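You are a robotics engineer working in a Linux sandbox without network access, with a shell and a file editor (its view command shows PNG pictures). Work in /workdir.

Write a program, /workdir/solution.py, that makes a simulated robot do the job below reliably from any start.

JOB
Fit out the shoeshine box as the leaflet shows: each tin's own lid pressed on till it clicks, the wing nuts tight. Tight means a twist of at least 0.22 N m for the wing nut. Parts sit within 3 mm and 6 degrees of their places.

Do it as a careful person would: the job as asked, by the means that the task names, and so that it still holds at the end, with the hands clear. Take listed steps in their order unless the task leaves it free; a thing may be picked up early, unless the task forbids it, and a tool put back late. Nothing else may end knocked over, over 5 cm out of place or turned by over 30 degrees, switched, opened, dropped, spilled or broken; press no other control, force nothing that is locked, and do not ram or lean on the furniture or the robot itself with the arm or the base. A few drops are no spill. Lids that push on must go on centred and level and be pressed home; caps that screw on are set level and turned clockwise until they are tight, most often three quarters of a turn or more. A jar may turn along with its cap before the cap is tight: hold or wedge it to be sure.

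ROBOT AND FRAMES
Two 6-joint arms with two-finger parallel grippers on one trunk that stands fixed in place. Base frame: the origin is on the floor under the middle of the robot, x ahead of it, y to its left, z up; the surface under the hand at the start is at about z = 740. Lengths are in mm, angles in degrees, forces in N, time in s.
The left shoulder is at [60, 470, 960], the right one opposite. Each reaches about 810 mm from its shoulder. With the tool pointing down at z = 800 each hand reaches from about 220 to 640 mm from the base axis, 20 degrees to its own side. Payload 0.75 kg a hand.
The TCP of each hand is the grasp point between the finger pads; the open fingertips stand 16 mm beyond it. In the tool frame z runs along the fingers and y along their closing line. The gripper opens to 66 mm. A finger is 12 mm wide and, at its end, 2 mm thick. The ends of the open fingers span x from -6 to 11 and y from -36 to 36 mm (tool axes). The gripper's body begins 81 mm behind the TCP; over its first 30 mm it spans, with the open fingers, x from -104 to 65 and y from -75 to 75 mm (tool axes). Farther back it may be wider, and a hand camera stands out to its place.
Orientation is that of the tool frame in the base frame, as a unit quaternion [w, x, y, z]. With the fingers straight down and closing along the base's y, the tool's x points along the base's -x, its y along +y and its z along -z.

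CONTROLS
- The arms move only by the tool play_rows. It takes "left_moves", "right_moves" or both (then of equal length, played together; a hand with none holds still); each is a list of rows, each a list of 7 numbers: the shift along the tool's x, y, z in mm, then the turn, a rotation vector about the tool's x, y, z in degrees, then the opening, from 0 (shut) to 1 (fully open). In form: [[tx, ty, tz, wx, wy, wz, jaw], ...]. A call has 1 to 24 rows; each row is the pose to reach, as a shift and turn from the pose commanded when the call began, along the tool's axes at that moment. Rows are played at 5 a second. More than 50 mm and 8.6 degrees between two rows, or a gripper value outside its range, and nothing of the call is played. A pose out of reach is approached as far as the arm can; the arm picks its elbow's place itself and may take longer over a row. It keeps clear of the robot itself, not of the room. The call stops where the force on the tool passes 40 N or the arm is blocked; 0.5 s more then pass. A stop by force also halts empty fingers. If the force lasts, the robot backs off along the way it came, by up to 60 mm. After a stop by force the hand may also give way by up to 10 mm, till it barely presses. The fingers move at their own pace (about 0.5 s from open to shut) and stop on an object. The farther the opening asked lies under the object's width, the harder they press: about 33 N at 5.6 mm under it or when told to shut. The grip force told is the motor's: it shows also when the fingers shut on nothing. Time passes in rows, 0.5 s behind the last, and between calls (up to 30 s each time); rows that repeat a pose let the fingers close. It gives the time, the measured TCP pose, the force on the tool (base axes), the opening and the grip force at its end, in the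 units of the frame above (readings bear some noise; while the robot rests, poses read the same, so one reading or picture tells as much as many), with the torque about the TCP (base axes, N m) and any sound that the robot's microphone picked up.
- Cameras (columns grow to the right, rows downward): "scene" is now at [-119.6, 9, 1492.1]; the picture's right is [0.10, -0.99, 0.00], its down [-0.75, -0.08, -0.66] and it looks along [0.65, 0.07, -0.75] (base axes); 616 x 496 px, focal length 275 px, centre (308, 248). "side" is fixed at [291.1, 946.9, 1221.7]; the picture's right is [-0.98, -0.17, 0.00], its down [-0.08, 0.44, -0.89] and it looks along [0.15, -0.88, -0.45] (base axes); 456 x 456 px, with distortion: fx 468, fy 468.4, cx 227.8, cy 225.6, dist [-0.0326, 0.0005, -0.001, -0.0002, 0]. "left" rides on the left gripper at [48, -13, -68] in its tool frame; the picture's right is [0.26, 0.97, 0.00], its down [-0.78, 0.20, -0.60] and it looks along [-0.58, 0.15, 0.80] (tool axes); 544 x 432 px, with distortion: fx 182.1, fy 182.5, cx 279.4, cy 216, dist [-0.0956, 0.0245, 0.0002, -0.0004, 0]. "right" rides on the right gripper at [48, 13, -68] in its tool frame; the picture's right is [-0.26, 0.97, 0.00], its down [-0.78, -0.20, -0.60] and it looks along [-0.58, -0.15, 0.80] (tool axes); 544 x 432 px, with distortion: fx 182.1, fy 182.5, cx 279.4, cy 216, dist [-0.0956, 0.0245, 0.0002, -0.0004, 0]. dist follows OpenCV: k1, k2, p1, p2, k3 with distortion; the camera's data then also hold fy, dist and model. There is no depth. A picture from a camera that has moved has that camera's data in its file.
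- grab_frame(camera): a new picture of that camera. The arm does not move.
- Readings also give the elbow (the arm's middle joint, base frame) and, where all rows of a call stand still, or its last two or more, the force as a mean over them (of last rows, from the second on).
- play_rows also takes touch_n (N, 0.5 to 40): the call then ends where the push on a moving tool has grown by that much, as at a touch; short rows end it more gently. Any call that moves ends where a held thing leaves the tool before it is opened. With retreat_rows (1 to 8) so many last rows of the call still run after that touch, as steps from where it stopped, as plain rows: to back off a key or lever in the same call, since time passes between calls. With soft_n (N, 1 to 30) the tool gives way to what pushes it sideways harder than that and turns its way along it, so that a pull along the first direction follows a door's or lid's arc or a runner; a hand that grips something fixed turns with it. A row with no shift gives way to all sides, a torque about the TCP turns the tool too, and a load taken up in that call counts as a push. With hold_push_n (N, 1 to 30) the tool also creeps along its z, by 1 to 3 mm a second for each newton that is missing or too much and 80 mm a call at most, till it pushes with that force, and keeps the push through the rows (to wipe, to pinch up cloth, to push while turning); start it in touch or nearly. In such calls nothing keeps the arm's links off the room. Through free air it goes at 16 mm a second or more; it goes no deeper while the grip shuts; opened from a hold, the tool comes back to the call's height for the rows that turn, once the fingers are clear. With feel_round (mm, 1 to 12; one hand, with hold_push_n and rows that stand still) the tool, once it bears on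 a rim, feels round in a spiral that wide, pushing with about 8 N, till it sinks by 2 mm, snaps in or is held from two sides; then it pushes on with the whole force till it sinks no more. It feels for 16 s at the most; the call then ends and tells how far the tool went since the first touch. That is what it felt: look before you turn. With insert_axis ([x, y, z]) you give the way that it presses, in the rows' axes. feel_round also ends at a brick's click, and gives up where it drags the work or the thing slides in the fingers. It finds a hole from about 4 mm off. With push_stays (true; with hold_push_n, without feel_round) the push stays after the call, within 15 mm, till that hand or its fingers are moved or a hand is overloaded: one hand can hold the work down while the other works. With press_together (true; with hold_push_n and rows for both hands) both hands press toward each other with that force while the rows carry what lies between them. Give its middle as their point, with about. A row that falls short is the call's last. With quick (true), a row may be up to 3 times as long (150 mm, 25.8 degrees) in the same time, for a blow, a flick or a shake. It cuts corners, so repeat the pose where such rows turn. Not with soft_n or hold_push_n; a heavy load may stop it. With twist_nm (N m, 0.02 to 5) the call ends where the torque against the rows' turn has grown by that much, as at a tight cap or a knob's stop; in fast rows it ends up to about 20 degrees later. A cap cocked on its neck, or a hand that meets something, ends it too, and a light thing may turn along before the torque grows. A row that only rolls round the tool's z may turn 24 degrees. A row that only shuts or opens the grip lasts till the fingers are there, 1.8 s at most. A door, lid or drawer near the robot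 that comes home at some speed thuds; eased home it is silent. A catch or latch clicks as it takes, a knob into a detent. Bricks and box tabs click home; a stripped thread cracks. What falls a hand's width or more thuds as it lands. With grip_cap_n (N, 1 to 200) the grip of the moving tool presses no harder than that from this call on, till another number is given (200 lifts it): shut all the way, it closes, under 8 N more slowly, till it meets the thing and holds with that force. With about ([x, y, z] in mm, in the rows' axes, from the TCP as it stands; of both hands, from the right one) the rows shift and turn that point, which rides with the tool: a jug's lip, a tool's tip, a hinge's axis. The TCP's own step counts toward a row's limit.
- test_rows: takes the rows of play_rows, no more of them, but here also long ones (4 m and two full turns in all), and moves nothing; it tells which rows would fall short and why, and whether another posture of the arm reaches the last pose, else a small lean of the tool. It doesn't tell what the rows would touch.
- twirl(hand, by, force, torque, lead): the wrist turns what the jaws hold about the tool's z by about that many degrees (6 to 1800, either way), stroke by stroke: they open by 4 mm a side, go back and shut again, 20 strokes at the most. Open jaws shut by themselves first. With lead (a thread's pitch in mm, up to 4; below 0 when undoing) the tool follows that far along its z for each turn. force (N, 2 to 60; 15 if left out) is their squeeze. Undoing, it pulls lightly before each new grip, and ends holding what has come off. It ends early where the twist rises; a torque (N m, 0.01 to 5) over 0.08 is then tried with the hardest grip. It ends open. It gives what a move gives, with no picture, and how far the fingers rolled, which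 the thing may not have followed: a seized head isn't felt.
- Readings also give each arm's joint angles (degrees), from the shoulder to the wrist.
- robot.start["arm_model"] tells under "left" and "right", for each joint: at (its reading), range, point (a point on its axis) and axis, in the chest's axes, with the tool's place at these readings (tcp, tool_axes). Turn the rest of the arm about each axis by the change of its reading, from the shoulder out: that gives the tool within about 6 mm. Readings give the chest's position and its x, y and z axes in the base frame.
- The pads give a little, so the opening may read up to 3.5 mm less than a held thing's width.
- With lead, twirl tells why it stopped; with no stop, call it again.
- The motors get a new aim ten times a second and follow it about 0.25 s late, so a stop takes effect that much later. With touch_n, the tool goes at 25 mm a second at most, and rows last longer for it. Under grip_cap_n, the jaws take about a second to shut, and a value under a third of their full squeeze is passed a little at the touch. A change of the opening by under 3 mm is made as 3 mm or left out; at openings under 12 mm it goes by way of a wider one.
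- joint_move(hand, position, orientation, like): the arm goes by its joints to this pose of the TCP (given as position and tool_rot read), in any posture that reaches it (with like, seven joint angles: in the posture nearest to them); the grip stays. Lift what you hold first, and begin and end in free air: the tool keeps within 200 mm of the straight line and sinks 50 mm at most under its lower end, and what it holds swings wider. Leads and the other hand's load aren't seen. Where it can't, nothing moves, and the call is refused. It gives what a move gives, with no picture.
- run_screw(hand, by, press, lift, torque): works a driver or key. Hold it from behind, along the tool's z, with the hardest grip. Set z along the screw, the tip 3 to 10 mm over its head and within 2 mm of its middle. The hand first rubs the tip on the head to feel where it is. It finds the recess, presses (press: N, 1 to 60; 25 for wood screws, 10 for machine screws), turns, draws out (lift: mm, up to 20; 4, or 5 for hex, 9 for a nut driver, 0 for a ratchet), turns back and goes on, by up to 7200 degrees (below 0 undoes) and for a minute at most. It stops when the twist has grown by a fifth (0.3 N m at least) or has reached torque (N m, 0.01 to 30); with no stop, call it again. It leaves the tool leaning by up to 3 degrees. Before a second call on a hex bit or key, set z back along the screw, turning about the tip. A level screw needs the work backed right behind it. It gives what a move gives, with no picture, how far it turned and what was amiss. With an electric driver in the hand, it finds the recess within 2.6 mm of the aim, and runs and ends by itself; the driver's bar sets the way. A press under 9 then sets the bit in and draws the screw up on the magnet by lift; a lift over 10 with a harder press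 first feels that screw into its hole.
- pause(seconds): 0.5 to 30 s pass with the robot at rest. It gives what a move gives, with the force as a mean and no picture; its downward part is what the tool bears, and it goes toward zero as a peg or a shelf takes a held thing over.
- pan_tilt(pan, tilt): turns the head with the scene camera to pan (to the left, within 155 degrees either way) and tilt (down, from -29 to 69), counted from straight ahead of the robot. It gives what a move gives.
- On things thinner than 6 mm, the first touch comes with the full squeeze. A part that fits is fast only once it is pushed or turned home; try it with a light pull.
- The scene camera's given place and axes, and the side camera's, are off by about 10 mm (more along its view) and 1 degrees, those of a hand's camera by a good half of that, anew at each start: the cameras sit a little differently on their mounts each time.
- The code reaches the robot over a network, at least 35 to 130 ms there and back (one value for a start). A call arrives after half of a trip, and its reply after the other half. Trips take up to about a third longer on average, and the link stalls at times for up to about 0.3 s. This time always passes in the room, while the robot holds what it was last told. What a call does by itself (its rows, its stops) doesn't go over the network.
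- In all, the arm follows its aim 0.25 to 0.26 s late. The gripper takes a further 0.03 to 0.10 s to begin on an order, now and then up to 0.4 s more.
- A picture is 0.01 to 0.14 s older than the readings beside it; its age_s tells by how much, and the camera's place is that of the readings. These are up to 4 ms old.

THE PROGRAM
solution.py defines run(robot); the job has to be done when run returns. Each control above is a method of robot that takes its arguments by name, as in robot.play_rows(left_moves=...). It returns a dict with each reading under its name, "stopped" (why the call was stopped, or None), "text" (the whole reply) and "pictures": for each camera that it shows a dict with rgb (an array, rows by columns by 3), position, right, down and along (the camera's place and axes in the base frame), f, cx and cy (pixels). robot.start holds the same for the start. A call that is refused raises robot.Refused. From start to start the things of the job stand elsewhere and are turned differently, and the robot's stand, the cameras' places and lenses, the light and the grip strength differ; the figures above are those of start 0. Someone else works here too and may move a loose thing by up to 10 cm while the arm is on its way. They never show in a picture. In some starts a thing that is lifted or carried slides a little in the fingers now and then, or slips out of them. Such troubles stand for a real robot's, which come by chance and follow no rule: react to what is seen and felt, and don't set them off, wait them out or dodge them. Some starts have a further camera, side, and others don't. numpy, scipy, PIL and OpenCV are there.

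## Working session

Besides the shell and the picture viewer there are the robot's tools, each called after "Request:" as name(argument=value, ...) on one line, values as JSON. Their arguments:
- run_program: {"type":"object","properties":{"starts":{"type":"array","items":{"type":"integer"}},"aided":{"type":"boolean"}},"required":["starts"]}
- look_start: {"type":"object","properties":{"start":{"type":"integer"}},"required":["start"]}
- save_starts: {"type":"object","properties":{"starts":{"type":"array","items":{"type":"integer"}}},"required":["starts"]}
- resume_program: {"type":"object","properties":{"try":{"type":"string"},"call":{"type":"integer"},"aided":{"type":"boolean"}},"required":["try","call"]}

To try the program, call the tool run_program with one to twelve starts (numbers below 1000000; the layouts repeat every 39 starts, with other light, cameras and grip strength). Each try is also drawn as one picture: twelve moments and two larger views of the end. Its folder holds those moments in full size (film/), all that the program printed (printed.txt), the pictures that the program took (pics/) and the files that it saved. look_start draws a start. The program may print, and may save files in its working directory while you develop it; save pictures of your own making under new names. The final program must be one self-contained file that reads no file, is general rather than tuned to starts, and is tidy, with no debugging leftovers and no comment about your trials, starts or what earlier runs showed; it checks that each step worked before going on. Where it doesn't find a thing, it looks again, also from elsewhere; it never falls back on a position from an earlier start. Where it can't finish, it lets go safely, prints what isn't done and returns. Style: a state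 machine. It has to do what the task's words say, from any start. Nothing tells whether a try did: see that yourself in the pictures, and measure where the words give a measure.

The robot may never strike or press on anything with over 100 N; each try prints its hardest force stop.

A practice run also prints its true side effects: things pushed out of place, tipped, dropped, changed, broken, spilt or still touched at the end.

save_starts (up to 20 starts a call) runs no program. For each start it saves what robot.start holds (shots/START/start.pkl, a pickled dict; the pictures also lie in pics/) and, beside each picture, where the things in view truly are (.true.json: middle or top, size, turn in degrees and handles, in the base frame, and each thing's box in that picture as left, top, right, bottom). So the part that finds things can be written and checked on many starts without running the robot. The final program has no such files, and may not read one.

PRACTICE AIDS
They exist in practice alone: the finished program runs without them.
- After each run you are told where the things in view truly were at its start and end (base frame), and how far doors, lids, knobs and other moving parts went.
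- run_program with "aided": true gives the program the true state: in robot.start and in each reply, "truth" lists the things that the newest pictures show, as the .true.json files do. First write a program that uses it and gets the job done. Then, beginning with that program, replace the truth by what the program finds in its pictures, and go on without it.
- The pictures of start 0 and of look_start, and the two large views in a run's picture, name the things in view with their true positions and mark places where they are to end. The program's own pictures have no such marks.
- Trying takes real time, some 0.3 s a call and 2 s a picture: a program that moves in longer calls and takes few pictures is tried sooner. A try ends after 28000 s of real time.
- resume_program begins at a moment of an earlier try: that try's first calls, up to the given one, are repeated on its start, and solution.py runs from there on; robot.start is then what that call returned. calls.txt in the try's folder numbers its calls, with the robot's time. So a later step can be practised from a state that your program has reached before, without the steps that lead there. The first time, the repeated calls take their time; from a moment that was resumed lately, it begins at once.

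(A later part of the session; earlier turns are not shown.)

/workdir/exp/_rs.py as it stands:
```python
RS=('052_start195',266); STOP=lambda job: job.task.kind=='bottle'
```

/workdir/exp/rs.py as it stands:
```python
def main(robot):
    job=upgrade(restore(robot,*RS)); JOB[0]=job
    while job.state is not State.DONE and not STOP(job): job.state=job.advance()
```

```bash
cd /workdir && ls && wc -l src/*.py && cat build.sh rs.sh && cp -r src src_bak17
```

```text
__pycache__
build.sh
dev.py
exp
pics
py
rs.sh
runs
shots
solution.py
src
src_bak10
src_bak11
src_bak12
src_bak13
src_bak14
src_bak15
src_bak16
src_bak9
start0
tmp
tr.sh
   165 src/a_geo.py
   314 src/b_vision.py
    93 src/c_filter.py
   255 src/d_shapes.py
   228 src/d_skins.py
   435 src/e_cell.py
   350 src/f_plan.py
   250 src/g_find.py
   264 src/h_layout.py
   534 src/i_hands.py
   374 src/j_job.py
    78 src/z_dev.py
  3340 total
#!/bin/sh
# build.sh [exp file]: dev build
cd /workdir; cat src/[a-y]_*.py src/z_dev.py $1 > solution.py; python3 -m py_compile solution.py && wc -l solution.py
#!/bin/bash
# rs.sh TRY CALL "stop-expression" [extra files]
echo "RS=('$1',$2); STOP=lambda job: ${3:-False}" > exp/_rs.py
./build.sh "exp/dbg.py exp/_rs.py exp/rs.py $4"
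```

```bash
cd /workdir && cat src/e_cell.py
```

```text
# ---------------------------------------------------------------- the arms, the things and looking at them

FULL_OPENING = 66.0
PINCH = vec(2.4, 0, 14)
FLAT = 0.02
EDGE_ON, LEANING = (2, 0, 4, 0, 3, 0), (10, 1.5, FLAT, 7, FLAT, 1.5)
USUAL_SCORE = {"table": 0.84, "box": 0.8, "bar": 0.9, "rest": 0.85, "pad": 0.8, "long": 0.82, "short": 0.82,
               "rack": 0.64, "tin": 0.68, "lid": 0.76, "bottle": 0.82, "dauber": 0.78, "nut": 0.7}


class Thing:
    """A thing's pose: on the table, in a hand or in the box, whichever is its parent."""

    def __init__(self, cell, name, kind, colour=None):
        self.filter, self.name, self.kind, self.colour = cell.filter, name, kind, colour
        self.shape, self.parent, self.local, self.last, self.seated = SHAPES[kind], None, None, None, False
        self.part = self.filter.enrol(self, np.zeros(6))

    def correct(self, change):
        if self.local is not None:
            self.local = self.local @ step(change)

    def put(self, parent, local, *deviations):
        self.parent, self.local = parent, local
        self.filter.fade(self.part, 0.0)
        self.loosen(*deviations)

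    def loosen(self, *deviations):
        self.filter.cov[self.part, self.part] += self.spread(*deviations)

    def spread(self, *deviations):
        """The covariance of a motion about the pinch that holds it, along the table if it has fallen, else in its own axes."""
        axes = np.eye(4)
        if isinstance(self.parent, Arm):
            axes = inv(self.local) @ pose(PINCH)
        elif self.fallen:
            axes = pose(self.shape.middle, self.T[:3, :3].T)
        return adjoint(axes) @ variances(*deviations) @ adjoint(axes).T

    def hand_to(self, parent, *deviations):
        """Let the thing, as it lies, go along with another parent from now on."""
        self.put(parent, inv(parent.T) @ self.T if parent else self.T, *deviations)

    def lose(self):
        """Give up its pose, and keep in mind where it was last."""
        self.last, self.parent, self.local, self.seated = self.T, None, None, False

    @contextlib.contextmanager
    def imagined(self, parent, local):
        """Let the thing be elsewhere for the sake of a plan."""
        real = self.parent, self.local
        self.parent, self.local = parent, local
        try:
            yield
        finally:
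            self.parent, self.local = real

    @property
    def known(self):
        return self.local is not None and (self.parent is None or self.parent.known)

    @property
    def lost(self):
        return self.local is None and self.last is not None

    @property
    def fallen(self):
        return not self.parent and tilt_of(self.local) > 40

    @property
    def doubts(self):
        """How far it may have moved since it was last seen: as a rule, and after a knock or a slip."""
        if isinstance(self.parent, Arm):
            return [(0.5, 0.2, 0.5, 0.3, 1.0, 0.3), (3, 0.5, 4, 1, 7, 1)]
        if self.parent:
            return [(0.2, 0.2, 0.2, 0.1, 0.1, 0.1)]
        if self.kind == "pad":
            return [(0.3, 0.3, 0.5, 1, 0.5, 0.3), (5, 5, 3, 8, 3, 4)]
        if self.kind in DIVIDERS and not self.fallen:
            return [(0.3, 0.3, 0, 0.3, 0, 0.1), (6, 6, 0, 0, 0, 3)]
        yaw = 0 if self.kind in ROUND_KINDS and not self.fallen else min(15, 400 / self.shape.radius)
        return [(0.3, 0.3, 0, 0, 0, min(yaw, 0.1)), (6, 6, 0, 0, 0, yaw)] + [(22, 22, 0, 0, 0, 6)] * (self.kind == "box")

    @property
    def T(self):
        return self.parent.T @ self.local if self.parent else self.local

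    @property
    def middle(self):
        return at(self.T, self.shape.middle)

    def summit(self, offset=(0, 0, 0)):
        """The point of its top that lies over its middle, or beside that by offset."""
        eye, back = self.middle + offset + 200 * EZ, inv(self.T)
        return eye - EZ * min(200.0, self.shape.depths(at(back, eye), -back[None, :3, 2], 0.0)[0])

    def frame(self):
        return (self.parent.frame() if self.parent else self.filter.origin()).then(self.local, self.part)


class Mount:
    """Where a camera truly sits in the frame that carries it."""

    def __init__(self, cell, local, *deviations):
        self.filter, self.nominal, self.deviations = cell.filter, local, deviations
        self.local, self.part = local, cell.filter.enrol(self, *deviations)

    def correct(self, change):
        self.local = self.local @ step(change)

    def forget(self):
        self.local = self.nominal
        self.filter.fade(self.part, 0.0)
        self.filter.loosen(self.part, *self.deviations)


class Arm:
    """One arm: the errors of its readings, the slack of its joints, and its moves."""

    OFFSETS = vec(0.8, 0.6, 0.7, 2.2, 1.9, 2.8)
    DRIFT = vec(0.05, 0.08, 0.08, 0.15, 0.15, 0.15)
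    JITTER = vec(0.08, 0.09, 0.12, 0.2, 0.15, 0.2)
    STIFFNESS = vec(80, 270, 227, 40, 110, 9)
    known = True

    def __init__(self, cell, hand):
        self.cell, self.hand, self.filter = cell, hand, cell.filter
        start = cell.robot.start
        self.take_readings(start)
        self.opening, self.grasp = FULL_OPENING, None
        self.slack, self.doubt = self.dead_band(self.q)[0], np.ones(6)
        self.offsets, self.drift = np.zeros(6), np.zeros(6)
        self.part = self.filter.enrol(self, self.OFFSETS, self.DRIFT)
        self.base = Mount(cell, pose(SHOULDER[hand]), (6, 3, 2, 0.3, 0.3, 0.01))
        self.camera_read, self.pictures = inv(self.read) @ View(start["pictures"][hand]).read, 1
        self.camera = Mount(cell, self.camera_read, (3.5, 3.5, 5.5, 0.4, 0.4, 0.4))

    def forget(self):
        self.offsets, self.drift = np.zeros(6), np.zeros(6)
        self.filter.fade(self.part, 0.0)
        self.filter.loosen(self.part, self.OFFSETS, self.DRIFT)
        self.base.forget()
        self.camera.forget()

    def take_readings(self, reply):
        w, x, y, z = reply[self.hand + "_tool_rot"]
        self.locate(pose(reply[self.hand + "_position"], Rotation.from_quat([x, y, z, w]).as_matrix()))
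        self.width = reply[self.hand + "_gripper_width"]
        self.force = vec(*reply[self.hand + "_wrist_force"])
        self.twist = float(self.read[:3, 2] @ reply[self.hand + "_wrist_torque"])

    def take_camera_place(self, place):
        """A picture tells the camera's place, and with it the tool's, once more."""
        self.pictures += 1
        self.camera_read = blend(self.camera_read, inv(self.read) @ place, 1 / self.pictures)
        before = self.q
        self.locate(blend(self.read, place @ inv(self.camera_read), 0.5))
        self.slack += before - self.q

    def locate(self, read):
        self.read, self.q = read, joints_for(self.hand, read)

    def correct(self, change):
        self.offsets, self.drift = self.offsets + change[:6], self.drift + change[6:]

    def tool_at(self, q):
        """The tool's true pose when the joints read q."""
        return self.base.local @ pose(-SHOULDER[self.hand]) @ forward(self.hand, q + self.offsets + self.drift)

    @property
    def T(self):
        return self.tool_at(self.q)

    @property
    def held(self):
        return next((thing for thing in self.cell.things if thing.known and thing.parent is self), None)

    def frame(self, q=None):
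        q = (self.q if q is None else q) + self.offsets + self.drift
        tool, slopes = forward(self.hand, q), jacobian(self.hand, q)
        frame = self.filter.origin().then(self.base.local, self.base.part).then(pose(-SHOULDER[self.hand]) @ tool)
        frame.slope[:, self.part] += np.tile(np.vstack([tool[:3, :3].T @ slopes[:3], tool[:3, :3].T @ slopes[3:]]), 2)
        return frame

    def camera_frame(self, q):
        return self.frame(q).then(self.camera.local, self.camera.part)

    def joints(self, T):
        """The readings at which the tool truly has the pose T; None where the arm can't get there."""
        q = joints_for(self.hand, pose(SHOULDER[self.hand]) @ inv(self.base.local) @ T)
        if q is None:
            return None
        q = q - self.offsets - self.drift
        return q if (q > JOINT_LOW).all() and (q < JOINT_HIGH).all() else None

    def bodies(self, q=None, opening=None):
        """The shapes of fingers, hand, forearm and upper arm with their poses."""
        q = self.q if q is None else q
        tool, points = self.tool_at(q), arm_chain(self.hand, q + self.offsets)[1]
        opening = self.width if opening is None else opening
        return [(fingers_shape(round(max(opening, 0))), tool), (HAND_SHAPE, tool),
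                (FOREARM_SHAPE, pointing(points[2], points[3])), (UPPER_ARM_SHAPE, pointing(points[1], points[2]))]

    def dead_band(self, q):
        """How far each joint's aim lies beyond it at rest: the middle of that range and half its width."""
        tool = forward(self.hand, q)
        reach = norm((at(tool, (0, 0, -100)) - SHOULDER[self.hand])[:2]) / 100
        return vec(0, -0.2 * reach, -0.3, 0, -0.08, 0), vec(0.13, 0.16 * reach, 0.35, 0.12, 0.17, 0.12)

    def rows(self, path, opening):
        """Rows that take the joints along path: each joint is led by its slack, the way it has to go."""
        aim, (middle, half) = self.q + self.slack, self.dead_band(self.q)
        begin = inv(forward(self.hand, aim))
        here, slack, heading, rows = self.q.copy(), self.slack.copy(), np.zeros(6), []
        if (abs(slack - middle) > half + 2.5 * self.JITTER).any():
            slack = np.clip(slack, middle - half, middle + half)
        for q, jaw in zip(path, np.broadcast_to(opening, len(path))):
            moving = np.abs(q - here) > 0.025
            middle, half = self.dead_band(q)
            heading[moving] = np.sign(q - here)[moving]
            slack[moving], here[moving] = (middle + heading * half)[moving], q[moving]
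            aim = self.toward(aim, here + slack)
            rows.append(np.r_[unstep(begin @ forward(self.hand, aim)), jaw / FULL_OPENING].tolist())
        return rows, aim, heading

    def toward(self, aim, goal):
        """The joints' aim moved on toward goal, as far as one row may take it."""
        for share in 0.9 ** np.arange(60):
            stride = unstep(inv(forward(self.hand, aim)) @ forward(self.hand, aim + share * (goal - aim)))
            if norm(stride[:3]) < 48 and norm(stride[3:]) < 8.2:
                break
        return aim + share * (goal - aim)

    def arrived(self, reply, aim=None, heading=None, free=False):
        """Take in the readings after a move. One through free air shows where the joints' aim really lies."""
        before = self.q
        self.take_readings(reply)
        went, (middle, half) = self.q - before, self.dead_band(self.q)
        if aim is None:
            self.slack, self.doubt = middle, np.ones(6)
        else:
            self.slack, self.doubt = aim - self.q, self.doubt + (0.02 * norm(went)) ** 2 + 0.0005
        if free:
            moved = (went * heading > 0.06) | (np.abs(went) > 1.5)
            likely = np.where(moved, middle + heading * half, np.clip(self.slack, middle - half, middle + half))
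            gain = self.doubt / (self.doubt + self.JITTER ** 2)
            self.slack += gain * (likely - self.slack)
            self.doubt *= 1 - gain * moved
        keep = math.exp(-norm(went) / 40 - 0.01)
        drift = slice(self.part.start + 6, self.part.stop)
        self.drift *= keep
        self.filter.fade(drift, keep)
        self.filter.loosen(drift, self.DRIFT * math.sqrt(1 - keep ** 2))

    def follow(self, path, opening=None, free=True, **options):
        return self.cell.play({self: (path, self.opening if opening is None else opening)}, free, **options) if path else None

    def line(self, T, pace=20.0, start=None):
        """Joint readings along the straight way to T, about pace mm apart; None where it leaves the reach."""
        start = self.T if start is None else start
        way, twist = T[:3, 3] - start[:3, 3], rotvec(start[:3, :3].T @ T[:3, :3])
        count = max(1, math.ceil(norm(way) / pace), math.ceil(norm(twist) / min(5.5, pace)))
        path = [self.joints(pose(start[:3, 3] + way * share, start[:3, :3] @ turn(twist * share)))
                for share in np.arange(1, count + 1) / count]
        return None if any(q is None for q in path) else path

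    def go(self, T, pace=20.0, opening=None, free=True, **options):
        path = self.line(T, pace)
        if path is None:
            raise Trouble(f"the {self.hand} arm can't reach there")
        return self.follow(path, opening, free, **options)

    def settle(self, T, within=0.4):
        """Move to T and correct what the soft joints leave over."""
        for _ in range(5):
            off = self.T[:3, 3] - T[:3, 3]
            if norm(off[:2]) < within and abs(off[2]) < 1 + within and norm(rotvec(inv(T) @ self.T)) < 0.7 * within:
                return
            self.go(T, 4)
            if self.T[2, 3] - T[2, 3] > 5 and self.force[2] > 15:
                raise Trouble(f"the {self.hand} hand bears on something")

    def poise(self, T, point):
        """Hold a point of the tool plumb over its place at the pose T. The wrist, which has little slack, does the last bit."""
        wrist = np.eye(6)[3:5]
        for within in np.linspace(0.4, 1.2, 16):
            here = at(self.T, point)
            off = at(T, point) - here
            if norm(off[:2]) > 3 or not -3.5 < off[2] < 2.5:
                self.go(T, 4)
            elif norm(off[:2]) > within:
                slopes = np.column_stack([(at(self.tool_at(self.q + joint), point) - here)[:2] for joint in wrist])
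                self.follow([self.q + np.clip(np.linalg.solve(slopes, off[:2]), -1.5, 1.5) @ wrist])
            else:
                return

    def roll(self, angle, pace, axis=EZ, **options):
        """Turn the tool about an axis of its own; clockwise, seen along the fingers, counts up."""
        shares = np.linspace(0, 1, 1 + math.ceil(abs(angle) / pace))[1:]
        rows = [[0, 0, 0, *(axis * angle * share).tolist(), self.opening / FULL_OPENING] for share in shares]
        aim = self.q + self.slack + vec(0, 0, 0, 0, 0, SIDE[self.hand] * angle)
        reply = self.cell.robot.play_rows(**{self.hand + "_moves": rows}, **options)
        self.arrived(reply, None if reply["stopped"] or "about" in options else aim)
        return reply

    def bearing(self, q, force):
        """The joints' aim at which the tool, held back at the readings q, presses with this force."""
        return q + np.degrees(jacobian(self.hand, q)[:3].T @ force * 0.18 / math.pi / self.STIFFNESS)

    def grip(self, *openings):
        """Stand still, without pushing, while the fingers go to these openings in turn."""
        return self.follow([self.q] * len(openings), openings, False)


def pointing(start, end):
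    z = unit(end - start)
    x = unit(np.cross(z, EY + 0.01 * EX))
    return pose(start, np.column_stack([x, np.cross(z, x), z]))


class Trouble(Exception):
    """A step did not go as planned."""


class Cell:
    """The robot and everything that is known about the things before it."""

    def __init__(self, robot):
        self.robot, self.filter = robot, Filter()
        self.arms = {hand: Arm(self, hand) for hand in SIDE}
        self.head = Mount(self, np.eye(4), (7, 7, 15, 0.9, 0.9, 0.9))
        self.things, self.sounds = [], []

    def add(self, name, kind, colour=None):
        self.things.append(Thing(self, name, kind, colour))
        return self.things[-1]

    def forget(self):
        """Give up all that was learnt about the cameras, the arms and the things."""
        self.head.forget()
        for arm in self.arms.values():
            arm.forget()
        for thing in self.things:
            thing.local = None

    def first(self, kind):
        return next(thing for thing in self.things if thing.kind == kind)

    def other(self, arm):
        return next(other for other in self.arms.values() if other is not arm)

    def play(self, moves, free=True, **options):
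        """Play equally long paths on one or both arms; moves maps an arm to its path and opening."""
        length = len(next(iter(moves.values()))[0])
        for first in range(0, length, 24):
            plans = {arm: arm.rows(path[first:first + 24], opening) for arm, (path, opening) in moves.items()}
            reply = self.robot.play_rows(**{arm.hand + "_moves": plan[0] for arm, plan in plans.items()}, **options)
            self.sounds += [reply["heard"]] if reply.get("heard") else []
            for arm, (_, aim, heading) in plans.items():
                arm.opening = float(np.ravel(moves[arm][1])[-1])
                if reply["stopped"] or "hold_push_n" in options:
                    arm.arrived(reply)
                else:
                    arm.arrived(reply, aim, heading, free)
            if reply["stopped"]:
                break
        if free and reply["stopped"] and not options:
            raise Trouble(f"a move was cut short: {reply['stopped']}")
        return reply

    def picture(self, arm=None):
        """A new picture from a hand's camera or the head's, with a function that gives the camera's frame."""
        name = arm.hand if arm else "scene"
        view = View(self.robot.grab_frame(camera=name)["pictures"][name])
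        view.arm = arm
        if arm:
            arm.take_camera_place(view.read)
            view.frame = functools.partial(arm.camera_frame, arm.q)
        else:
            view.frame = lambda: self.filter.origin().then(view.read).then(self.head.local, self.head.part)
        view.postures = {other: (other.q, other.width) for other in self.arms.values()}
        return view

    def screens(self, view, but=()):
        """All that may hide something in a view, in the camera's frame."""
        back, found = inv(view.frame().T), []
        for arm, posture in view.postures.items():
            bodies = [(shape, back @ T, 0.7 if arm is view.arm else 6.0) for shape, T in arm.bodies(*posture)]
            found += bodies[:1] if arm is view.arm else bodies
        found.append((TRUNK_SHAPE, back, 3.0))
        found += [(DECK_SHAPE, back @ t.T, 0.3) for t in self.things if t.kind == "box" and t.known and t not in but]
        return found + [(t.shape, back @ t.T, 0.3) for t in self.things if t.known and t not in but]

    def measure(self, view, thing, take=True, doubts=(np.zeros(6),)):
        """Fit a thing in a view, allowing that it moved by one of the doubts, and take the fit in if it is good.

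        Gives the fit, or None if too little of the thing shows.
        """
        frame, usual = thing.frame().seen_from(view.frame()), USUAL_SCORE.get(thing.kind, 0.75)
        best, screens = None, self.screens(view, [thing])
        aside = isinstance(thing.parent, Arm) and view.arm is not thing.parent
        for doubt in doubts:
            fit = fit_shape(view, thing.shape, frame.T, self.filter.spread(frame) + thing.spread(doubt), screens, usual)
            least = 30 if aside and doubt is not doubts[0] else 5
            if fit and fit.amount >= least and (best is None or fit.score > best.score + 0.07):
                best, fit.doubt, fit.good = fit, doubt, fit.score > 0.78 * usual
            if best and best.score > 0.95 * usual:
                break
        if take and best and best.good:
            self.take_in(view, thing, best)
        return best

    def take_in(self, view, thing, fit):
        floor = variances([0.08 + norm(at(fit.T, thing.shape.middle)) / 1500] * 3, [0.06] * 3)
        if thing.kind in DIVIDERS and view.arm and thing.parent is view.arm:
            floor += variances(EDGE_ON)
        thing.loosen(fit.doubt)
        self.filter.observe(lambda: thing.frame().seen_from(view.frame()), fit, floor)

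    def measure_fingers(self, view):
        """Find the camera's place on its mount from the fingers in its picture."""
        def predict():
            return view.arm.frame().seen_from(view.frame())
        frame = predict()
        fit = fit_shape(view, finger_edges(view.arm.width), frame.T, self.filter.spread(frame), good=0.78)
        if fit and fit.score > 0.66:
            self.filter.observe(predict, fit, variances([0.35] * 3, [0.15] * 3))
        return fit

    def look(self, arm, *things):
        """Follow some things up in a new picture. Gives the view and those of the things that show well."""
        view = self.picture(arm)
        return view, [t for t in things if (fit := self.measure(view, t, doubts=t.doubts)) and fit.good]
```

```bash
cd /workdir && cat src/g_find.py
```

```text
# ---------------------------------------------------------------- keeping track of the things

SURVEY = (((300, 330, 990), -10, -20, -50), ((310, 420, 1000), -5, 5, 0), ((500, 480, 1000), 0, 20, -30),
          ((470, 370, 1000), -10, 30, 0), ((420, 170, 1000), -40, 25, 35), ((330, 90, 960), -55, 12, -15))
LANDMARKS = ("box", "bar", "leaflet")
RACK_SLOTS = [flat(0, y, 6) for y in (42, 0, -42)]
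LEAST_VOTE = {"leaflet": 0.0, "long": 0.0, "short": 0.0, "bottle": 0.1, "tin": 0.08, "lid": 0.08}
LEAST_SCORE = {"nut": 0.61, "lid": 0.58, "tin": 0.58, "bottle": 0.58, "dauber": 0.6, "pad": 0.62}
LEDGES = TABLE_Z + vec(0, DECK_Z, 29, 46)
LYING, WOBBLY, PROPPED = (3, 3, 0.7, 2, 2, 5), (6, 6, 5, 14, 5, 4), (5, 5, 5, 10, 10, 10)


def vantages(arm, variety=0.0):
    """Poses from which a hand sees its half of the table."""
    s = -SIDE[arm.hand]
    return [pose(vec(x, s * y, z) + variety * RANDOM.uniform(-40, 40, 3) * vec(1, 1.5, 0.5),
                 leaning(s * heading + variety * RANDOM.uniform(-20, 20), lean) @ rz(-s * roll))
            for (x, y, z), heading, lean, roll in SURVEY]


def nearest_first(views, T):
    return sorted(views, key=lambda view: norm((view.frame().T - T)[:3, 3]))


class Finder:
    """Looks for things by their colours, and makes sure of them by their edges."""

    def __init__(self, cell):
        self.cell, self.table, self.ghosts = cell, cell.add("table", "table"), []

    def room_for(self, thing, near=None):
        """A test of where a thing may stand: on the table, in no other thing, and close to near if given."""
        others = [t for t in self.cell.things if t.known and t not in (thing, self.table) and not t.parent
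                  and {t.kind, thing.kind} != {"pad", "rest"}]
        margin = 0.4 * skin_of(thing.kind, thing.colour).width

        def allowed(spots):
            on = at(inv(self.table.T if self.table.known else flat(580, 0, TABLE_Z)), spots)
            free = (abs(on[:, 1]) < TABLE_HALF[1] - 15) & (on[:, 0] > 5 - TABLE_HALF[0]) & (on[:, 0] < 190)
            for other in others:
                on = at(inv(other.T), spots)[:, :2]
                if other.kind in ROUND_KINDS:
                    free &= np.linalg.norm(on, axis=1) > other.shape.high[0] + margin
                else:
                    free &= ((on < other.shape.low[:2] - margin) | (on > other.shape.high[:2] + margin)).any(1)
            for ghost in self.ghosts if thing.kind == "nut" else ():
                free &= np.linalg.norm(spots - ghost, axis=1) > 15
            return free if near is None else free & (np.linalg.norm(spots[:, :2] - near[:2], axis=1) < 170)
        return allowed

    def edge_score(self, thing, T, views, deviations):
        """How well a thing at about T would lie on the edges in some views. Nothing is taken in."""
        thing.put(None, T, *deviations)
        fits = [fit for fit in (self.cell.measure(view, thing, take=False) for view in views) if fit]
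        thing.local = None
        amounts = [min(fit.amount, 80) for fit in fits]
        return (sum(fit.score * amount for fit, amount in zip(fits, amounts)) + 0.55 * 20) / (sum(amounts) + 20)

    def candidates(self, thing, sights, near):
        """Poses where a thing may be, with their votes."""
        skin, rack = skin_of(thing.kind, thing.colour), self.cell.first("rack")
        if thing.kind in DIVIDERS:
            dividers = [t for t in self.cell.things if t.kind in DIVIDERS and t.known]
            slots = [rack.T @ slot for slot in RACK_SLOTS if rack.known]
            slots = [T for T in slots if all(norm((T - t.T)[:3, 3]) > 20 for t in dividers)]
            return [(poll(sights, skin, np.r_[T[:3, 3], yaw_of(T)][None])[0], T) for T in slots]
        found = seek(sights, skin, self.room_for(thing, near), [TABLE_Z + 5 * (thing.kind == "pad")])
        if thing.kind == "pad":
            found += seek(sights, skin_of("pad", None, TIPPED), self.room_for(thing, near), count=3)
            found = [(vote, *self.rate(thing, None, T, WOBBLY, [sight.view for sight in sights])) for vote, T in found]
            found = [(vote + min(0, score - 0.95) + min(0, headroom(thing, T) + 3) / 20, T) for vote, score, T in found]
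        return [(vote, T @ flat(0, 0, 0, yaw)) for vote, T in found for yaw in (0, 180)[:1 + (thing.kind == "box")]]

    def find(self, things, sights, near=None):
        """Look for things that may be taken for one another, and share the places out among them."""
        views, places, rated = [sight.view for sight in sights], [], {}
        for looks, thing in {(t.kind, t.colour): t for t in things}.items():
            doubt = self.doubt(thing, len(views) == 1 and thing.kind in LANDMARKS)
            for vote, T in self.candidates(thing, sights, near):
                score = self.edge_score(thing, T, views, doubt)
                if vote > LEAST_VOTE.get(thing.kind, 0.15) and score > LEAST_SCORE.get(thing.kind, 0.52):
                    places += [T] * all(norm((T - place)[:2, 3]) > 30 for place in places)
                    key = looks, int(np.argmin([norm((T - place)[:2, 3]) for place in places]))
                    rated[key] = max(rated.get(key, (0,)), (vote + 2 * score, T, doubt), key=lambda entry: entry[0])
        table = [[rated.get(((t.kind, t.colour), k), (0,)) for k in range(len(places))] for t in things]
        merits = np.array([[max(0, entry[0] - 1.0) for entry in row] for row in table])
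        pairs = [pair for pair in zip(*linear_sum_assignment(merits, maximize=True)) if merits[pair]]
        for row, column in pairs:
            thing, (_, T, doubt) = things[row], table[row][column]
            thing.put(None, T, *doubt)
            for view in nearest_first(views, T):
                self.cell.measure(view, thing)
            for sight in sights:
                sight.cover(thing.shape, inv(sight.eye) @ thing.T, 2.5)

    @staticmethod
    def doubt(thing, wide=False):
        """How far a thing may be from where its colours put it."""
        if thing.kind == "pad":
            return 3, 3, 2, 4, 2, 2
        shift, yaw = (20, 3) if wide else (3, 15) if thing.kind == "nut" else (3, 2)
        return shift, shift, FLAT, FLAT, FLAT, FLAT if thing.kind in ROUND_KINDS else yaw

    def sights(self, views):
        sights = [Sight(view, self.cell.screens(view)) for view in views]
        return [sight for sight in sights if sight.usable]

    def find_all(self, things, views, near=None):
        """Look for those things that are not known, in this order; tins and lids are told apart together."""
        sights = self.sights(views) if not all(thing.known for thing in things) else []
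        for thing in things if sights else []:
            kinds = DISCS if thing.kind in DISCS else (thing.kind,)
            for _ in range(2):
                if not thing.known:
                    self.find([t for t in things if t.kind in kinds and not t.known], sights, near)

    def take_bearings(self, views):
        """Find the large things, and by them the errors of cameras and arms, anew till all the views agree."""
        head, box, bar = views[0], self.cell.first("box"), self.cell.first("bar")
        for least in (0.93, 0.92, 0.9, 0.88, 0.85, 0.8, 0):
            self.cell.forget()
            self.find_all([box, bar], [head])
            if not box.known:
                continue
            for view in views[1:]:
                self.cell.measure_fingers(view)
            amounts = {view: len(seen_pieces(view, box.shape, inv(view.frame().T) @ box.T)[0]) for view in views[1:]}
            self.follow_up(sorted(amounts, key=amounts.get, reverse=True), [box, bar])
            self.find_all([self.cell.first("leaflet")], [head])
            doubt = (14, 35, FLAT, FLAT, FLAT, 1)
            places = [flat(x, 0, TABLE_Z) for x in range(550, 720, 20)]
            self.table.put(None, max(places, key=lambda T: self.edge_score(self.table, T, views, doubt)), *doubt)
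            self.follow_up(views, [self.table])
            if min(self.agreement([view for view in views if view.arm is arm], things)
                   for arm in (None, *self.cell.arms.values()) for things in ([box, bar], [self.table])) >= least:
                return

    def agreement(self, views, things):
        """How well some things lie on the edges in some views, as a share of what is usual."""
        fits = [(fit, USUAL_SCORE.get(t.kind, 0.75)) for view in views for t in things
                if t.known and (fit := self.cell.measure(view, t, take=False))]
        return (sum(fit.amount * fit.score / usual for fit, usual in fits) + 4) / (sum(fit.amount for fit, _ in fits) + 5)

    def rate(self, thing, parent, local, doubt, views):
        """How well a thing at about this pose agrees with some views together, and the pose at which it does."""
        results, views = [], nearest_first(views, parent.T @ local if parent else local)
        for first in [view for view in views if view.arm][:3] or views:
            with self.cell.filter.trial():
                thing.put(parent, local, *doubt)
                self.follow_up(sorted(views, key=lambda view: view is not first), [thing])
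                results.append((self.agreement(views, [thing]), thing.local))
        return max(results, key=lambda result: result[0])

    def postures(self, thing, sights, near):
        """Poses (vote, pose, doubt) of a thing that may have fallen: on the table, or also on and against others near a point."""
        def close(spots):
            return np.linalg.norm(spots[:, :2] - near[:2], axis=1) < 190

        found = [(vote, T, self.doubt(thing)) for vote, T in self.candidates(thing, sights, None)]
        if thing.kind in DIVIDERS:
            found = [(0.4, T, LEANING) for _, T, _ in found]
        for rest in RESTS[thing.kind]:
            found += [entry + (LYING,) for entry in seek(sights, skin_of(thing.kind, thing.colour, rest), self.room_for(thing))]
        tilts = [(tilt, 90 * (thing.kind not in ROUND_KINDS)) for tilt in range(0, 181, 30)]
        for rest in [] if near is None else [UPRIGHT] + RESTS["nut"] if thing.kind == "nut" else tilts:
            skin, heights = skin_of(thing.kind, thing.colour, rest), np.r_[LEDGES, [near[2]] * (rest[0] == 0)]
            found += [entry + (PROPPED,) for entry in seek(sights, skin, close, heights, 3)]
        found = [entry for entry in sorted(found, key=lambda entry: -entry[0])[:12] if entry[0] > -0.1]
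        box = self.cell.first("box")
        if near is not None and thing.kind in DISCS and box.known:
            floors = [box.T @ flat(x, y, DECK_Z) for x in (-POCKET_X, 0, POCKET_X) for y in (-ROW_Y, ROW_Y)]
            floors += [t.T @ flat(0, 0, LID_SEAT + 6) for t in self.cell.things if t.kind == "tin" and t.known and t.seated]
            found += [(0.1, T @ resting(thing.kind, tilt, 0), PROPPED) for T in floors if close(T[None, :3, 3]) for tilt in (0, 180)]
        return found

    def locate(self, thing, views, last=None, propped=False, guesses=()):
        """The pose, however a thing lies, that agrees best with the colours and edges in some views: (merit, pose, doubt)."""
        others = [(t.shape, t.T) for t in self.cell.things if t.known and t is not self.table]
        deck = [(DECK_SHAPE, T) for shape, T in others if shape is SHAPES["box"]]

        def gap(T, solids):
            return min([gap_between(thing.shape, T, *solid, 3) for solid in solids] + [headroom(thing, T)])

        best = (0.0, None, None)
        for vote, T, doubt in [*self.postures(thing, self.sights(views), last if propped else None), *guesses]:
            score, T = self.rate(thing, None, T, doubt, views)
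            caps = thing.kind == "lid" and tilt_of(T) < 40
            solids = [other for other in others if not (caps and other[0] is SHAPES["tin"])]
            merit = score - 0.1 * (thing.kind in DISCS and tilt_of(T) > 90) + min(vote, 0.5) / 2 + min(0, gap(T, solids) + 2) / 20
            merit -= (doubt is PROPPED) * (0.06 + 0.2 * (gap(raised(T, -7), others + deck) > -1))
            merit -= 0 if last is None else min(0.1, norm((T[:3, 3] - last)[:2]) / 2000)
            best = max(best, (merit, T, doubt), key=lambda entry: entry[0])
        return best

    def turn_over(self, thing, views):
        """A fallen divider, a tin and a lid look much the same either way up: set right which way it is."""
        ways = sorted((thing.T, thing.T @ pose(EZ * thing.shape.high[2], rx(180))), key=tilt_of)
        (up, upright), (down, overturned) = (self.rate(thing, None, way, LYING, views) for way in ways)
        if tilt_of(ways[0]) < 45:
            best = overturned if up < min(0.92, down - 0.12) else upright
        else:
            best = overturned if down + 0.02 * np.sign(ways[1][:3, 2] @ thing.T[:3, 2]) > up else upright
        if best[:3, 2] @ thing.T[:3, 2] < 0:
            thing.put(None, best, *LYING)
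            self.follow_up(views, [thing])

    def look_round(self, fallen, views):
        """What has fallen may have knocked its neighbours: follow them up, and give up those that don't show."""
        for thing in self.cell.things:
            if thing.known and not thing.parent and thing.kind in GRASPS and thing is not fallen:
                if gap_between(thing.shape, thing.T, fallen.shape, fallen.T, 100) < 100:
                    doubts = thing.doubts + [LEANING] * (thing.kind in DIVIDERS and not thing.fallen)
                    fits = [fit for view in views if view.arm and (fit := self.cell.measure(view, thing, doubts=doubts))]
                    if len(fits) > 1 and not any(fit.good for fit in fits):
                        thing.lose()

    def follow_up(self, views, things):
        """Take in how some things lie in some views; what does not fit at first may fit after the rest."""
        pairs = [(view, thing) for view in views for thing in things if thing.known]
        for _ in range(2):
            pairs = [pair for pair in pairs if (fit := self.cell.measure(*pair)) and not fit.good]

    def confirm(self, thing, view):
        """Make sure of a standing thing that did not show well: look for it round its last place."""
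        thing.lose()
        self.find_all([thing], [view], thing.last[:3, 3])
        if thing.known and not ((fit := self.cell.measure(view, thing, take=False)) and fit.good):
            thing.local = None
        return thing.known

    def refresh(self):
        """Look over the table from the head: notice what is no longer where it was, and find what has not been seen."""
        view, box = self.cell.picture(), self.cell.first("box")
        loose = [t for t in self.cell.things if t.known and not t.parent and t.kind in GRASPS and not t.fallen]
        sight = Sight(view, self.cell.screens(view, loose))
        fit = self.cell.measure(view, box, False, box.doubts) if box.known else None
        if fit and fit.good and norm(unstep(inv(box.T) @ view.frame().T @ fit.T) * vec(1, 1, 0, 0, 0, 3)) > 5:
            self.cell.measure(view, box, doubts=box.doubts[1:])
        elif fit and not fit.good and fit.amount > 40:
            box.local = None
        for thing in loose:
            place = np.r_[thing.T[:3, 3], yaw_of(thing.T)][None]
            vote, share = sight.agreement(skin_of(thing.kind, thing.colour), place, 80)
            if share[0] > 0.4 and vote[0] < 0:
                fit = self.cell.measure(view, thing, take=False)
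                if fit and not fit.good:
                    thing.lose()
        self.find_all([t for t in self.cell.things if t.local is None and not t.lost], [view])
```

```bash
cd /workdir && cat src/j_job.py
```

```text
# ---------------------------------------------------------------- the job

COLOURS = ("black", "brown", "neutral")
THINGS = [("leaflet", "leaflet", None), ("box", "box", None), ("footrest bar", "bar", None), ("foot pad", "pad", None),
          ("pad's rest", "rest", None), ("rack", "rack", None), ("long divider", "long", None),
          *[("short divider", "short", None)] * 2, *[(f"{c}-capped bottle", "bottle", c) for c in ("blue", "red")],
          *[(f"{c} {kind}", kind, c) for c in COLOURS for kind in ("tin", "lid")],
          *[("dauber", "dauber", None)] * 2, *[("wing nut", "nut", None)] * 2]
LEAFLET = [("long", None, flat(0, 0, DECK_Z)),
           *[("short", None, flat(x, 0, DECK_Z, 90)) for x in (-CROSS_X, CROSS_X)],
           *[(kind, colour, flat(x, -ROW_Y, z)) for kind, z in (("tin", POCKET_Z), ("lid", POCKET_Z + LID_SEAT))
             for colour, x in zip(COLOURS, (-POCKET_X, 0, POCKET_X))],
           ("bottle", "blue", flat(-POCKET_X, ROW_Y, POCKET_Z)),
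           *[("dauber", None, flat(x, ROW_Y, POCKET_Z)) for x in (-DAUBER_X, DAUBER_X)],
           ("bottle", "red", flat(POCKET_X, ROW_Y, POCKET_Z)),
           ("bar", None, flat(0, 0, GABLE_Z)),
           *[("nut", None, flat(x, 0, GABLE_Z + BAR_HEIGHT)) for x in (-STUD_X, STUD_X)],
           ("pad", None, flat(0, 0, GABLE_Z + BAR_HEIGHT - PEG_LENGTH))]
DROPS = {"tin": range(0, 19, 2), "lid": range(8, 19, 2), "pad": (0, 3, 6)}
LAST_GRASPS = {"nut": pinches((0, 0, 4), 16.5, 14, most=0)}
SLIDING_KINDS = ("bar", "pad")
MOST_TROUBLES = 8


class State(enum.Enum):
    SURVEY = enum.auto()
    LOOK_OVER = enum.auto()
    SEARCH = enum.auto()
    TRACE = enum.auto()
    PLAN = enum.auto()
    MOVE_BOX = enum.auto()
    SLIDE = enum.auto()
    APPROACH = enum.auto()
    PICK = enum.auto()
    SET_DOWN = enum.auto()
    HAND_OVER = enum.auto()
    LAY_DOWN = enum.auto()
    INSERT = enum.auto()
    VERIFY = enum.auto()
    CHECK = enum.auto()
    NUDGE = enum.auto()
    PRESS = enum.auto()
    SCREW = enum.auto()
    RECOVER = enum.auto()
    FINISH = enum.auto()
    DONE = enum.auto()


class Task:
    """One part's place in the box, and how far the work on it has come."""

    def __init__(self, box, kind, colour, seat):
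        self.kind, self.colour, self.seat = kind, colour, seat
        self.goal = Goal(box, seat, DROPS.get(kind, (0,)), LAST_GRASPS.get(kind))
        self.thing, self.done, self.troubles, self.nudges, self.presses, self.first_sound = None, False, 0, 0, 0, 0

    def suits(self, thing):
        return (thing.kind, thing.colour) == (self.kind, self.colour)


class Job:
    """The state machine: each state is the method of its name, which gives the next state."""

    def __init__(self, robot):
        self.cell = Cell(robot)
        self.planner, self.finder = Planner(self.cell), Finder(self.cell)
        self.things = [self.cell.add(*entry) for entry in THINGS]
        self.layout, self.box = Layout(self.cell, self.planner), self.cell.first("box")
        self.hands = Hands(self.cell, self.planner, self.finder, self.layout)
        self.tasks = [Task(self.box, *entry) for entry in LEAFLET]
        self.state, self.searches, self.box_place, self.haul = State.SURVEY, 0, None, None
        self.thing, self.leg, self.tries, self.handed = None, None, 0, False

    @property
    def task(self):
        return next((task for task in self.tasks if not task.done), self.tasks[-1])

    def run(self):
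        while self.state is not State.DONE:
            self.state = self.advance()

    def advance(self):
        try:
            return getattr(self, self.state.name.lower())()
        except Exception as trouble:
            print(f"{self.state.name}: {trouble}")
            self.task.troubles += 1
            if self.state is State.FINISH:
                return State.DONE
            return State.RECOVER if self.task.troubles <= MOST_TROUBLES + 3 else State.FINISH

    def survey(self):
        """Clear the head's view, find the large things, and look at all the table with both hands."""
        paths = {arm: self.planner.sweep(arm, arm.q, arm.joints(PARK[arm.hand])) for arm in self.cell.arms.values()}
        length = max(map(len, paths.values()))
        self.cell.play({arm: (path + path[-1:] * (length - len(path)), FULL_OPENING) for arm, path in paths.items()})
        self.cell.robot.pan_tilt(pan=0, tilt=48)
        views = [self.cell.picture()]
        for arm in self.cell.arms.values():
            for T in vantages(arm):
                arm.follow(self.planner.sweep(arm, arm.q, arm.joints(T)))
                views.append(self.cell.picture(arm))
            arm.follow(self.planner.sweep(arm, arm.q, paths[arm][-1]))
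        self.finder.take_bearings(views)
        self.finder.find_all(self.things, views)
        return State.PLAN

    def look_over(self):
        self.hands.park()
        self.finder.refresh()
        return State.PLAN

    def search(self):
        """Look for what is missing with both hands, from other places each time."""
        views = []
        self.searches += 1
        for arm in self.cell.arms.values():
            for T in vantages(arm, 1.0):
                with contextlib.suppress(Trouble):
                    self.planner.travel(arm, T, FULL_OPENING)
                    views.append(self.cell.picture(arm))
                    self.finder.follow_up(views[-1:], [self.box, self.finder.table])
            self.hands.park()
        views.append(self.cell.picture())
        self.finder.find_all([t for t in self.things if t.local is None], views)
        if self.has_work:
            return State.PLAN
        for thing in [t for t in self.things if t.local is None and self.task.suits(t)][:1]:
            thing.last = self.finder.locate(thing, views)[1]
        raise Trouble("a part is missing")

    def trace(self):
        """Find a lost thing again; one that has come to lie at its seat is left there and checked."""
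        thing, task = next(t for t in self.things if t.lost), self.task
        self.hands.trace(thing)
        if task.suits(thing) and not task.thing and self.box.known and not thing.fallen:
            off = inv(task.goal.T) @ thing.T
            if norm(off[:3, 3]) < 15 and (thing.kind in ROUND_KINDS + ("nut",) or abs(wrap(yaw_of(off), 180)) < 6):
                thing.hand_to(self.box, *SEATED)
                self.thing, task.thing, thing.seated = thing, thing, True
                return State.SCREW if thing.kind == "nut" else State.CHECK
        return State.LOOK_OVER

    def spares(self):
        return [t for t in self.things if t.known and not t.seated and self.task.suits(t)]

    @property
    def has_work(self):
        """Whether the box and a part for the task at hand are known."""
        return self.box.known and bool(self.task.thing or self.spares())

    def plan(self):
        """Decide what is to be moved next, and how."""
        if self.thing and isinstance(self.thing.parent, Arm):
            return self.plan_held()
        if self.task.done or self.task.troubles > MOST_TROUBLES:
            return State.FINISH
        if any(thing.lost for thing in self.things):
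            return State.TRACE
        if not self.has_work or self.searches < 2 and not all(thing.known for thing in self.things):
            return State.SEARCH
        if not self.box_is_set:
            return self.plan_box()
        if self.task.thing:
            return State.VERIFY
        self.thing = min(self.spares(), key=lambda t: norm((t.T - self.task.goal.T)[:3, 3]) + 500 * (not t.parent and not t.fallen))
        if self.task.kind == "lid":
            tin = next(task.thing for task in self.tasks if (task.kind, task.colour) == ("tin", self.task.colour))
            self.task.goal.local = flat(*(tin.local[:2, 3] + 0.4 * (self.task.seat - tin.local)[:2, 3]), self.task.seat[2, 3])
        self.leg = self.layout.route(self.thing, self.task.goal)
        if self.leg is None:
            self.task.troubles += 0.5
            self.thing, self.leg = self.layout.make_way(self.thing, self.task.goal)
        if self.leg:
            return State.APPROACH
        if self.thing.fallen or self.thing.kind in SLIDING_KINDS and not self.thing.parent:
            return State.SLIDE
        self.thing.lose()
        raise Trouble(f"there is no way to bring the {self.thing.name}")

    @property
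    def box_is_set(self):
        """Whether the box stands where it was put; the fuller it is, the farther it may have strayed."""
        if not self.box.known or self.box_place is None:
            return False
        strayed = norm(unstep(inv(self.box_place) @ self.box.T) * vec(1, 1, 1, 3, 3, 3))
        return self.layout.bar.seated or strayed < (50 if self.tasks[0].done else 25)

    def plan_held(self):
        """A part in a hand gets two tries at its place; else it is stood up to be taken anew, handed over or laid down."""
        thing, task = self.thing, self.task
        wanted = task.suits(thing) and self.box.known and self.box_place is not None and (self.tries < 2 or thing.kind in DIVIDERS)
        self.leg = self.layout.put_away(thing.parent, [task.goal] * (wanted and task.goal.admits(thing)))
        if self.leg:
            return State.INSERT if self.leg.goal.parent else State.SET_DOWN
        return State.LAY_DOWN if self.handed or thing.kind == "nut" else State.HAND_OVER

    def plan_box(self):
        """Choose where the box is to stand; whatever is in its way is moved first."""
        stuck = collections.Counter()
        for landing in self.layout.landings()[:400]:
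            if any(stuck[thing] > 1 for thing in landing.blockers) or stuck.total() > 12:
                continue
            if not self.tasks[0].done and not self.admits_divider(landing):
                continue
            stays = np.array_equal(landing.T, self.box.T)
            self.haul = None if stays else self.layout.haul(landing.T)
            pull = [self.box.T] if stays else self.haul.pull
            blockers = landing.blockers + [t for t in self.layout.touched(pull[1:], 5) if t.kind in GRASPS]
            if blockers:
                self.thing = min(blockers, key=lambda thing: thing.kind == "bar")
                self.leg = self.layout.aside(self.thing, [self.box.T, landing.T] + pull[-1:] * (self.thing.kind != "bar"))
                if self.leg:
                    return State.APPROACH
                stuck[self.thing] += 1
            elif not stays:
                return State.MOVE_BOX
            else:
                self.box_place = self.box.T
                if self.box.T[1, 0] > 0 and not self.tasks[0].done:
                    self.tasks[1:3] = sorted(self.tasks[1:3], key=lambda task: -task.goal.T[1, 3])
                return State.PLAN
        self.thing = next((thing for thing in stuck if thing.kind in SLIDING_KINDS), None)
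        if self.thing:
            return State.SLIDE
        raise Trouble("there is no room for the box")

    def admits_divider(self, landing):
        """Whether a hand could take the long divider from the rack and put it in, were the box at a landing."""
        with contextlib.ExitStack() as stack:
            stack.enter_context(self.box.imagined(None, landing.T))
            for thing in landing.blockers:
                stack.enter_context(thing.imagined(None, None))
            return self.layout.direct(self.cell.first("long"), self.tasks[0].goal, 12.0) is not None

    def move_box(self):
        self.hands.haul(self.haul)
        return State.LOOK_OVER

    def slide(self):
        """Slide a part that no hand can take where it lies to where one can, and find it again."""
        self.task.troubles += 0.5
        try:
            way = self.hands.push(self.thing, self.layout.ways_in(self.thing)[:8])
            self.thing.local = shifted(self.thing.T, way)
        finally:
            self.thing.lose()
        return State.LOOK_OVER

    def approach(self):
        if self.hands.approach(self.leg, self.thing):
            return State.PICK
        self.task.troubles += 0.5
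        self.hands.retreat(self.leg.arm)
        return State.PLAN

    def pick(self):
        self.tries, self.handed = 0, False
        self.hands.pick(self.leg, self.thing)
        if self.leg.goal is None:
            return State.PLAN
        return State.INSERT if self.leg.goal.parent else State.SET_DOWN

    def set_down(self):
        self.hands.set_down(self.leg, self.thing)
        return State.LOOK_OVER

    def hand_over(self):
        self.handed = True
        plan = self.planner.meeting(self.thing, self.task.goal if self.task.suits(self.thing) and self.box.known else None)
        if plan:
            self.hands.hand_over(plan, self.thing)
        return State.PLAN

    def lay_down(self):
        self.task.troubles += 0.5
        self.hands.lay_down(self.thing.parent)
        return State.LOOK_OVER

    def insert(self):
        self.tries += 1
        self.task.first_sound = len(self.cell.sounds)
        if self.thing.kind == "nut":
            self.hands.start_nut(self.leg, self.thing)
        else:
            self.hands.insert(self.leg, self.thing)
        if self.leg.goal is not self.task.goal:
            return State.LOOK_OVER
        self.task.thing, self.thing.seated = self.thing, True
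        return State.VERIFY

    def verify(self):
        if self.task.kind == "nut":
            return State.SCREW
        self.hands.verify(self.task.thing, self.task.goal.local)
        return State.CHECK

    def misfit(self, task):
        """How far a task's part is from its seat: sideways, in height, and tilted."""
        off = inv(task.seat) @ task.thing.local
        return norm(off[:2, 3]), off[2, 3], tilt_of(off)

    @property
    def clicked(self):
        return any("snap" in sound for sound in self.cell.sounds[self.task.first_sound:])

    def check(self):
        """See that the part sits in its place, and go on to press it home if it is a lid."""
        task = self.task
        aside, high, tilt = self.misfit(task)
        if aside > 3 or high > 2.5 + (task.kind == "lid") or tilt > 4.5:
            if task.kind in DISCS and aside < 14 and task.nudges < 7:
                return State.NUDGE
            task.thing.seated = False
            raise Trouble(f"the {task.thing.name} does not sit right")
        if task.kind == "lid" and not self.clicked:
            if task.presses < 2:
                return State.PRESS
            print(f"no click was heard from the {task.thing.name}")
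        task.done = True
        return State.LOOK_OVER

    def nudge(self):
        """A lid that hangs on its tin's rim has to go toward its high side, a tin on its pocket's rim toward its low side."""
        task, thing = self.task, self.task.thing
        task.nudges += 1
        way, lean = (task.goal.T - thing.T)[:3, 3] * vec(1, 1, 0), thing.T[:3, 2] * vec(1, 1, 0)
        way = unit(way + lean * (25 if task.kind == "tin" else -25)) * max(3, norm(way))
        if (task.kind == "tin") == (task.nudges % 2 == 1):
            with contextlib.suppress(Trouble):
                self.hands.push(thing, [way])
                return State.VERIFY
        self.hands.drag(thing, way, 6 if tilt_of(thing.T) < 12 else 14)
        return State.VERIFY

    def press(self):
        self.task.presses += 1
        self.hands.press(self.task.thing)
        return State.VERIFY

    def screw(self):
        self.hands.screw(self.task.thing)
        self.task.done = True
        return State.LOOK_OVER

    def recover(self):
        """Draw the hands back. A part that has left the fingers has to be looked for."""
        if self.task.thing and not (self.task.thing.seated and self.task.thing.parent):
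            self.task.thing.seated = False
            self.task.thing, self.task.nudges, self.task.presses = None, 0, 0
        for arm in self.cell.arms.values():
            held = arm.held
            if held and arm.width < max(arm.grasp.width - 6, 1.2):
                held.lose()
            if self.planner.clearance(arm, arm.q, arm.width, self.planner.obstacles(arm), 15, arm.held) < 15:
                if not arm.held:
                    arm.grip(min(FULL_OPENING, arm.width + 8))
                self.hands.retreat(arm)
        return State.LOOK_OVER if self.finder.table.known else State.SURVEY

    def finish(self):
        left = [f"{task.colour or ''} {task.kind}".strip() for task in self.tasks if not task.done]
        print("not done: " + ", ".join(left) if left else "the box is fitted out")
        for arm in self.cell.arms.values():
            if arm.held:
                self.hands.lay_down(arm)
        self.hands.park()
        return State.DONE


def run(robot):
    Job(robot).run()
```

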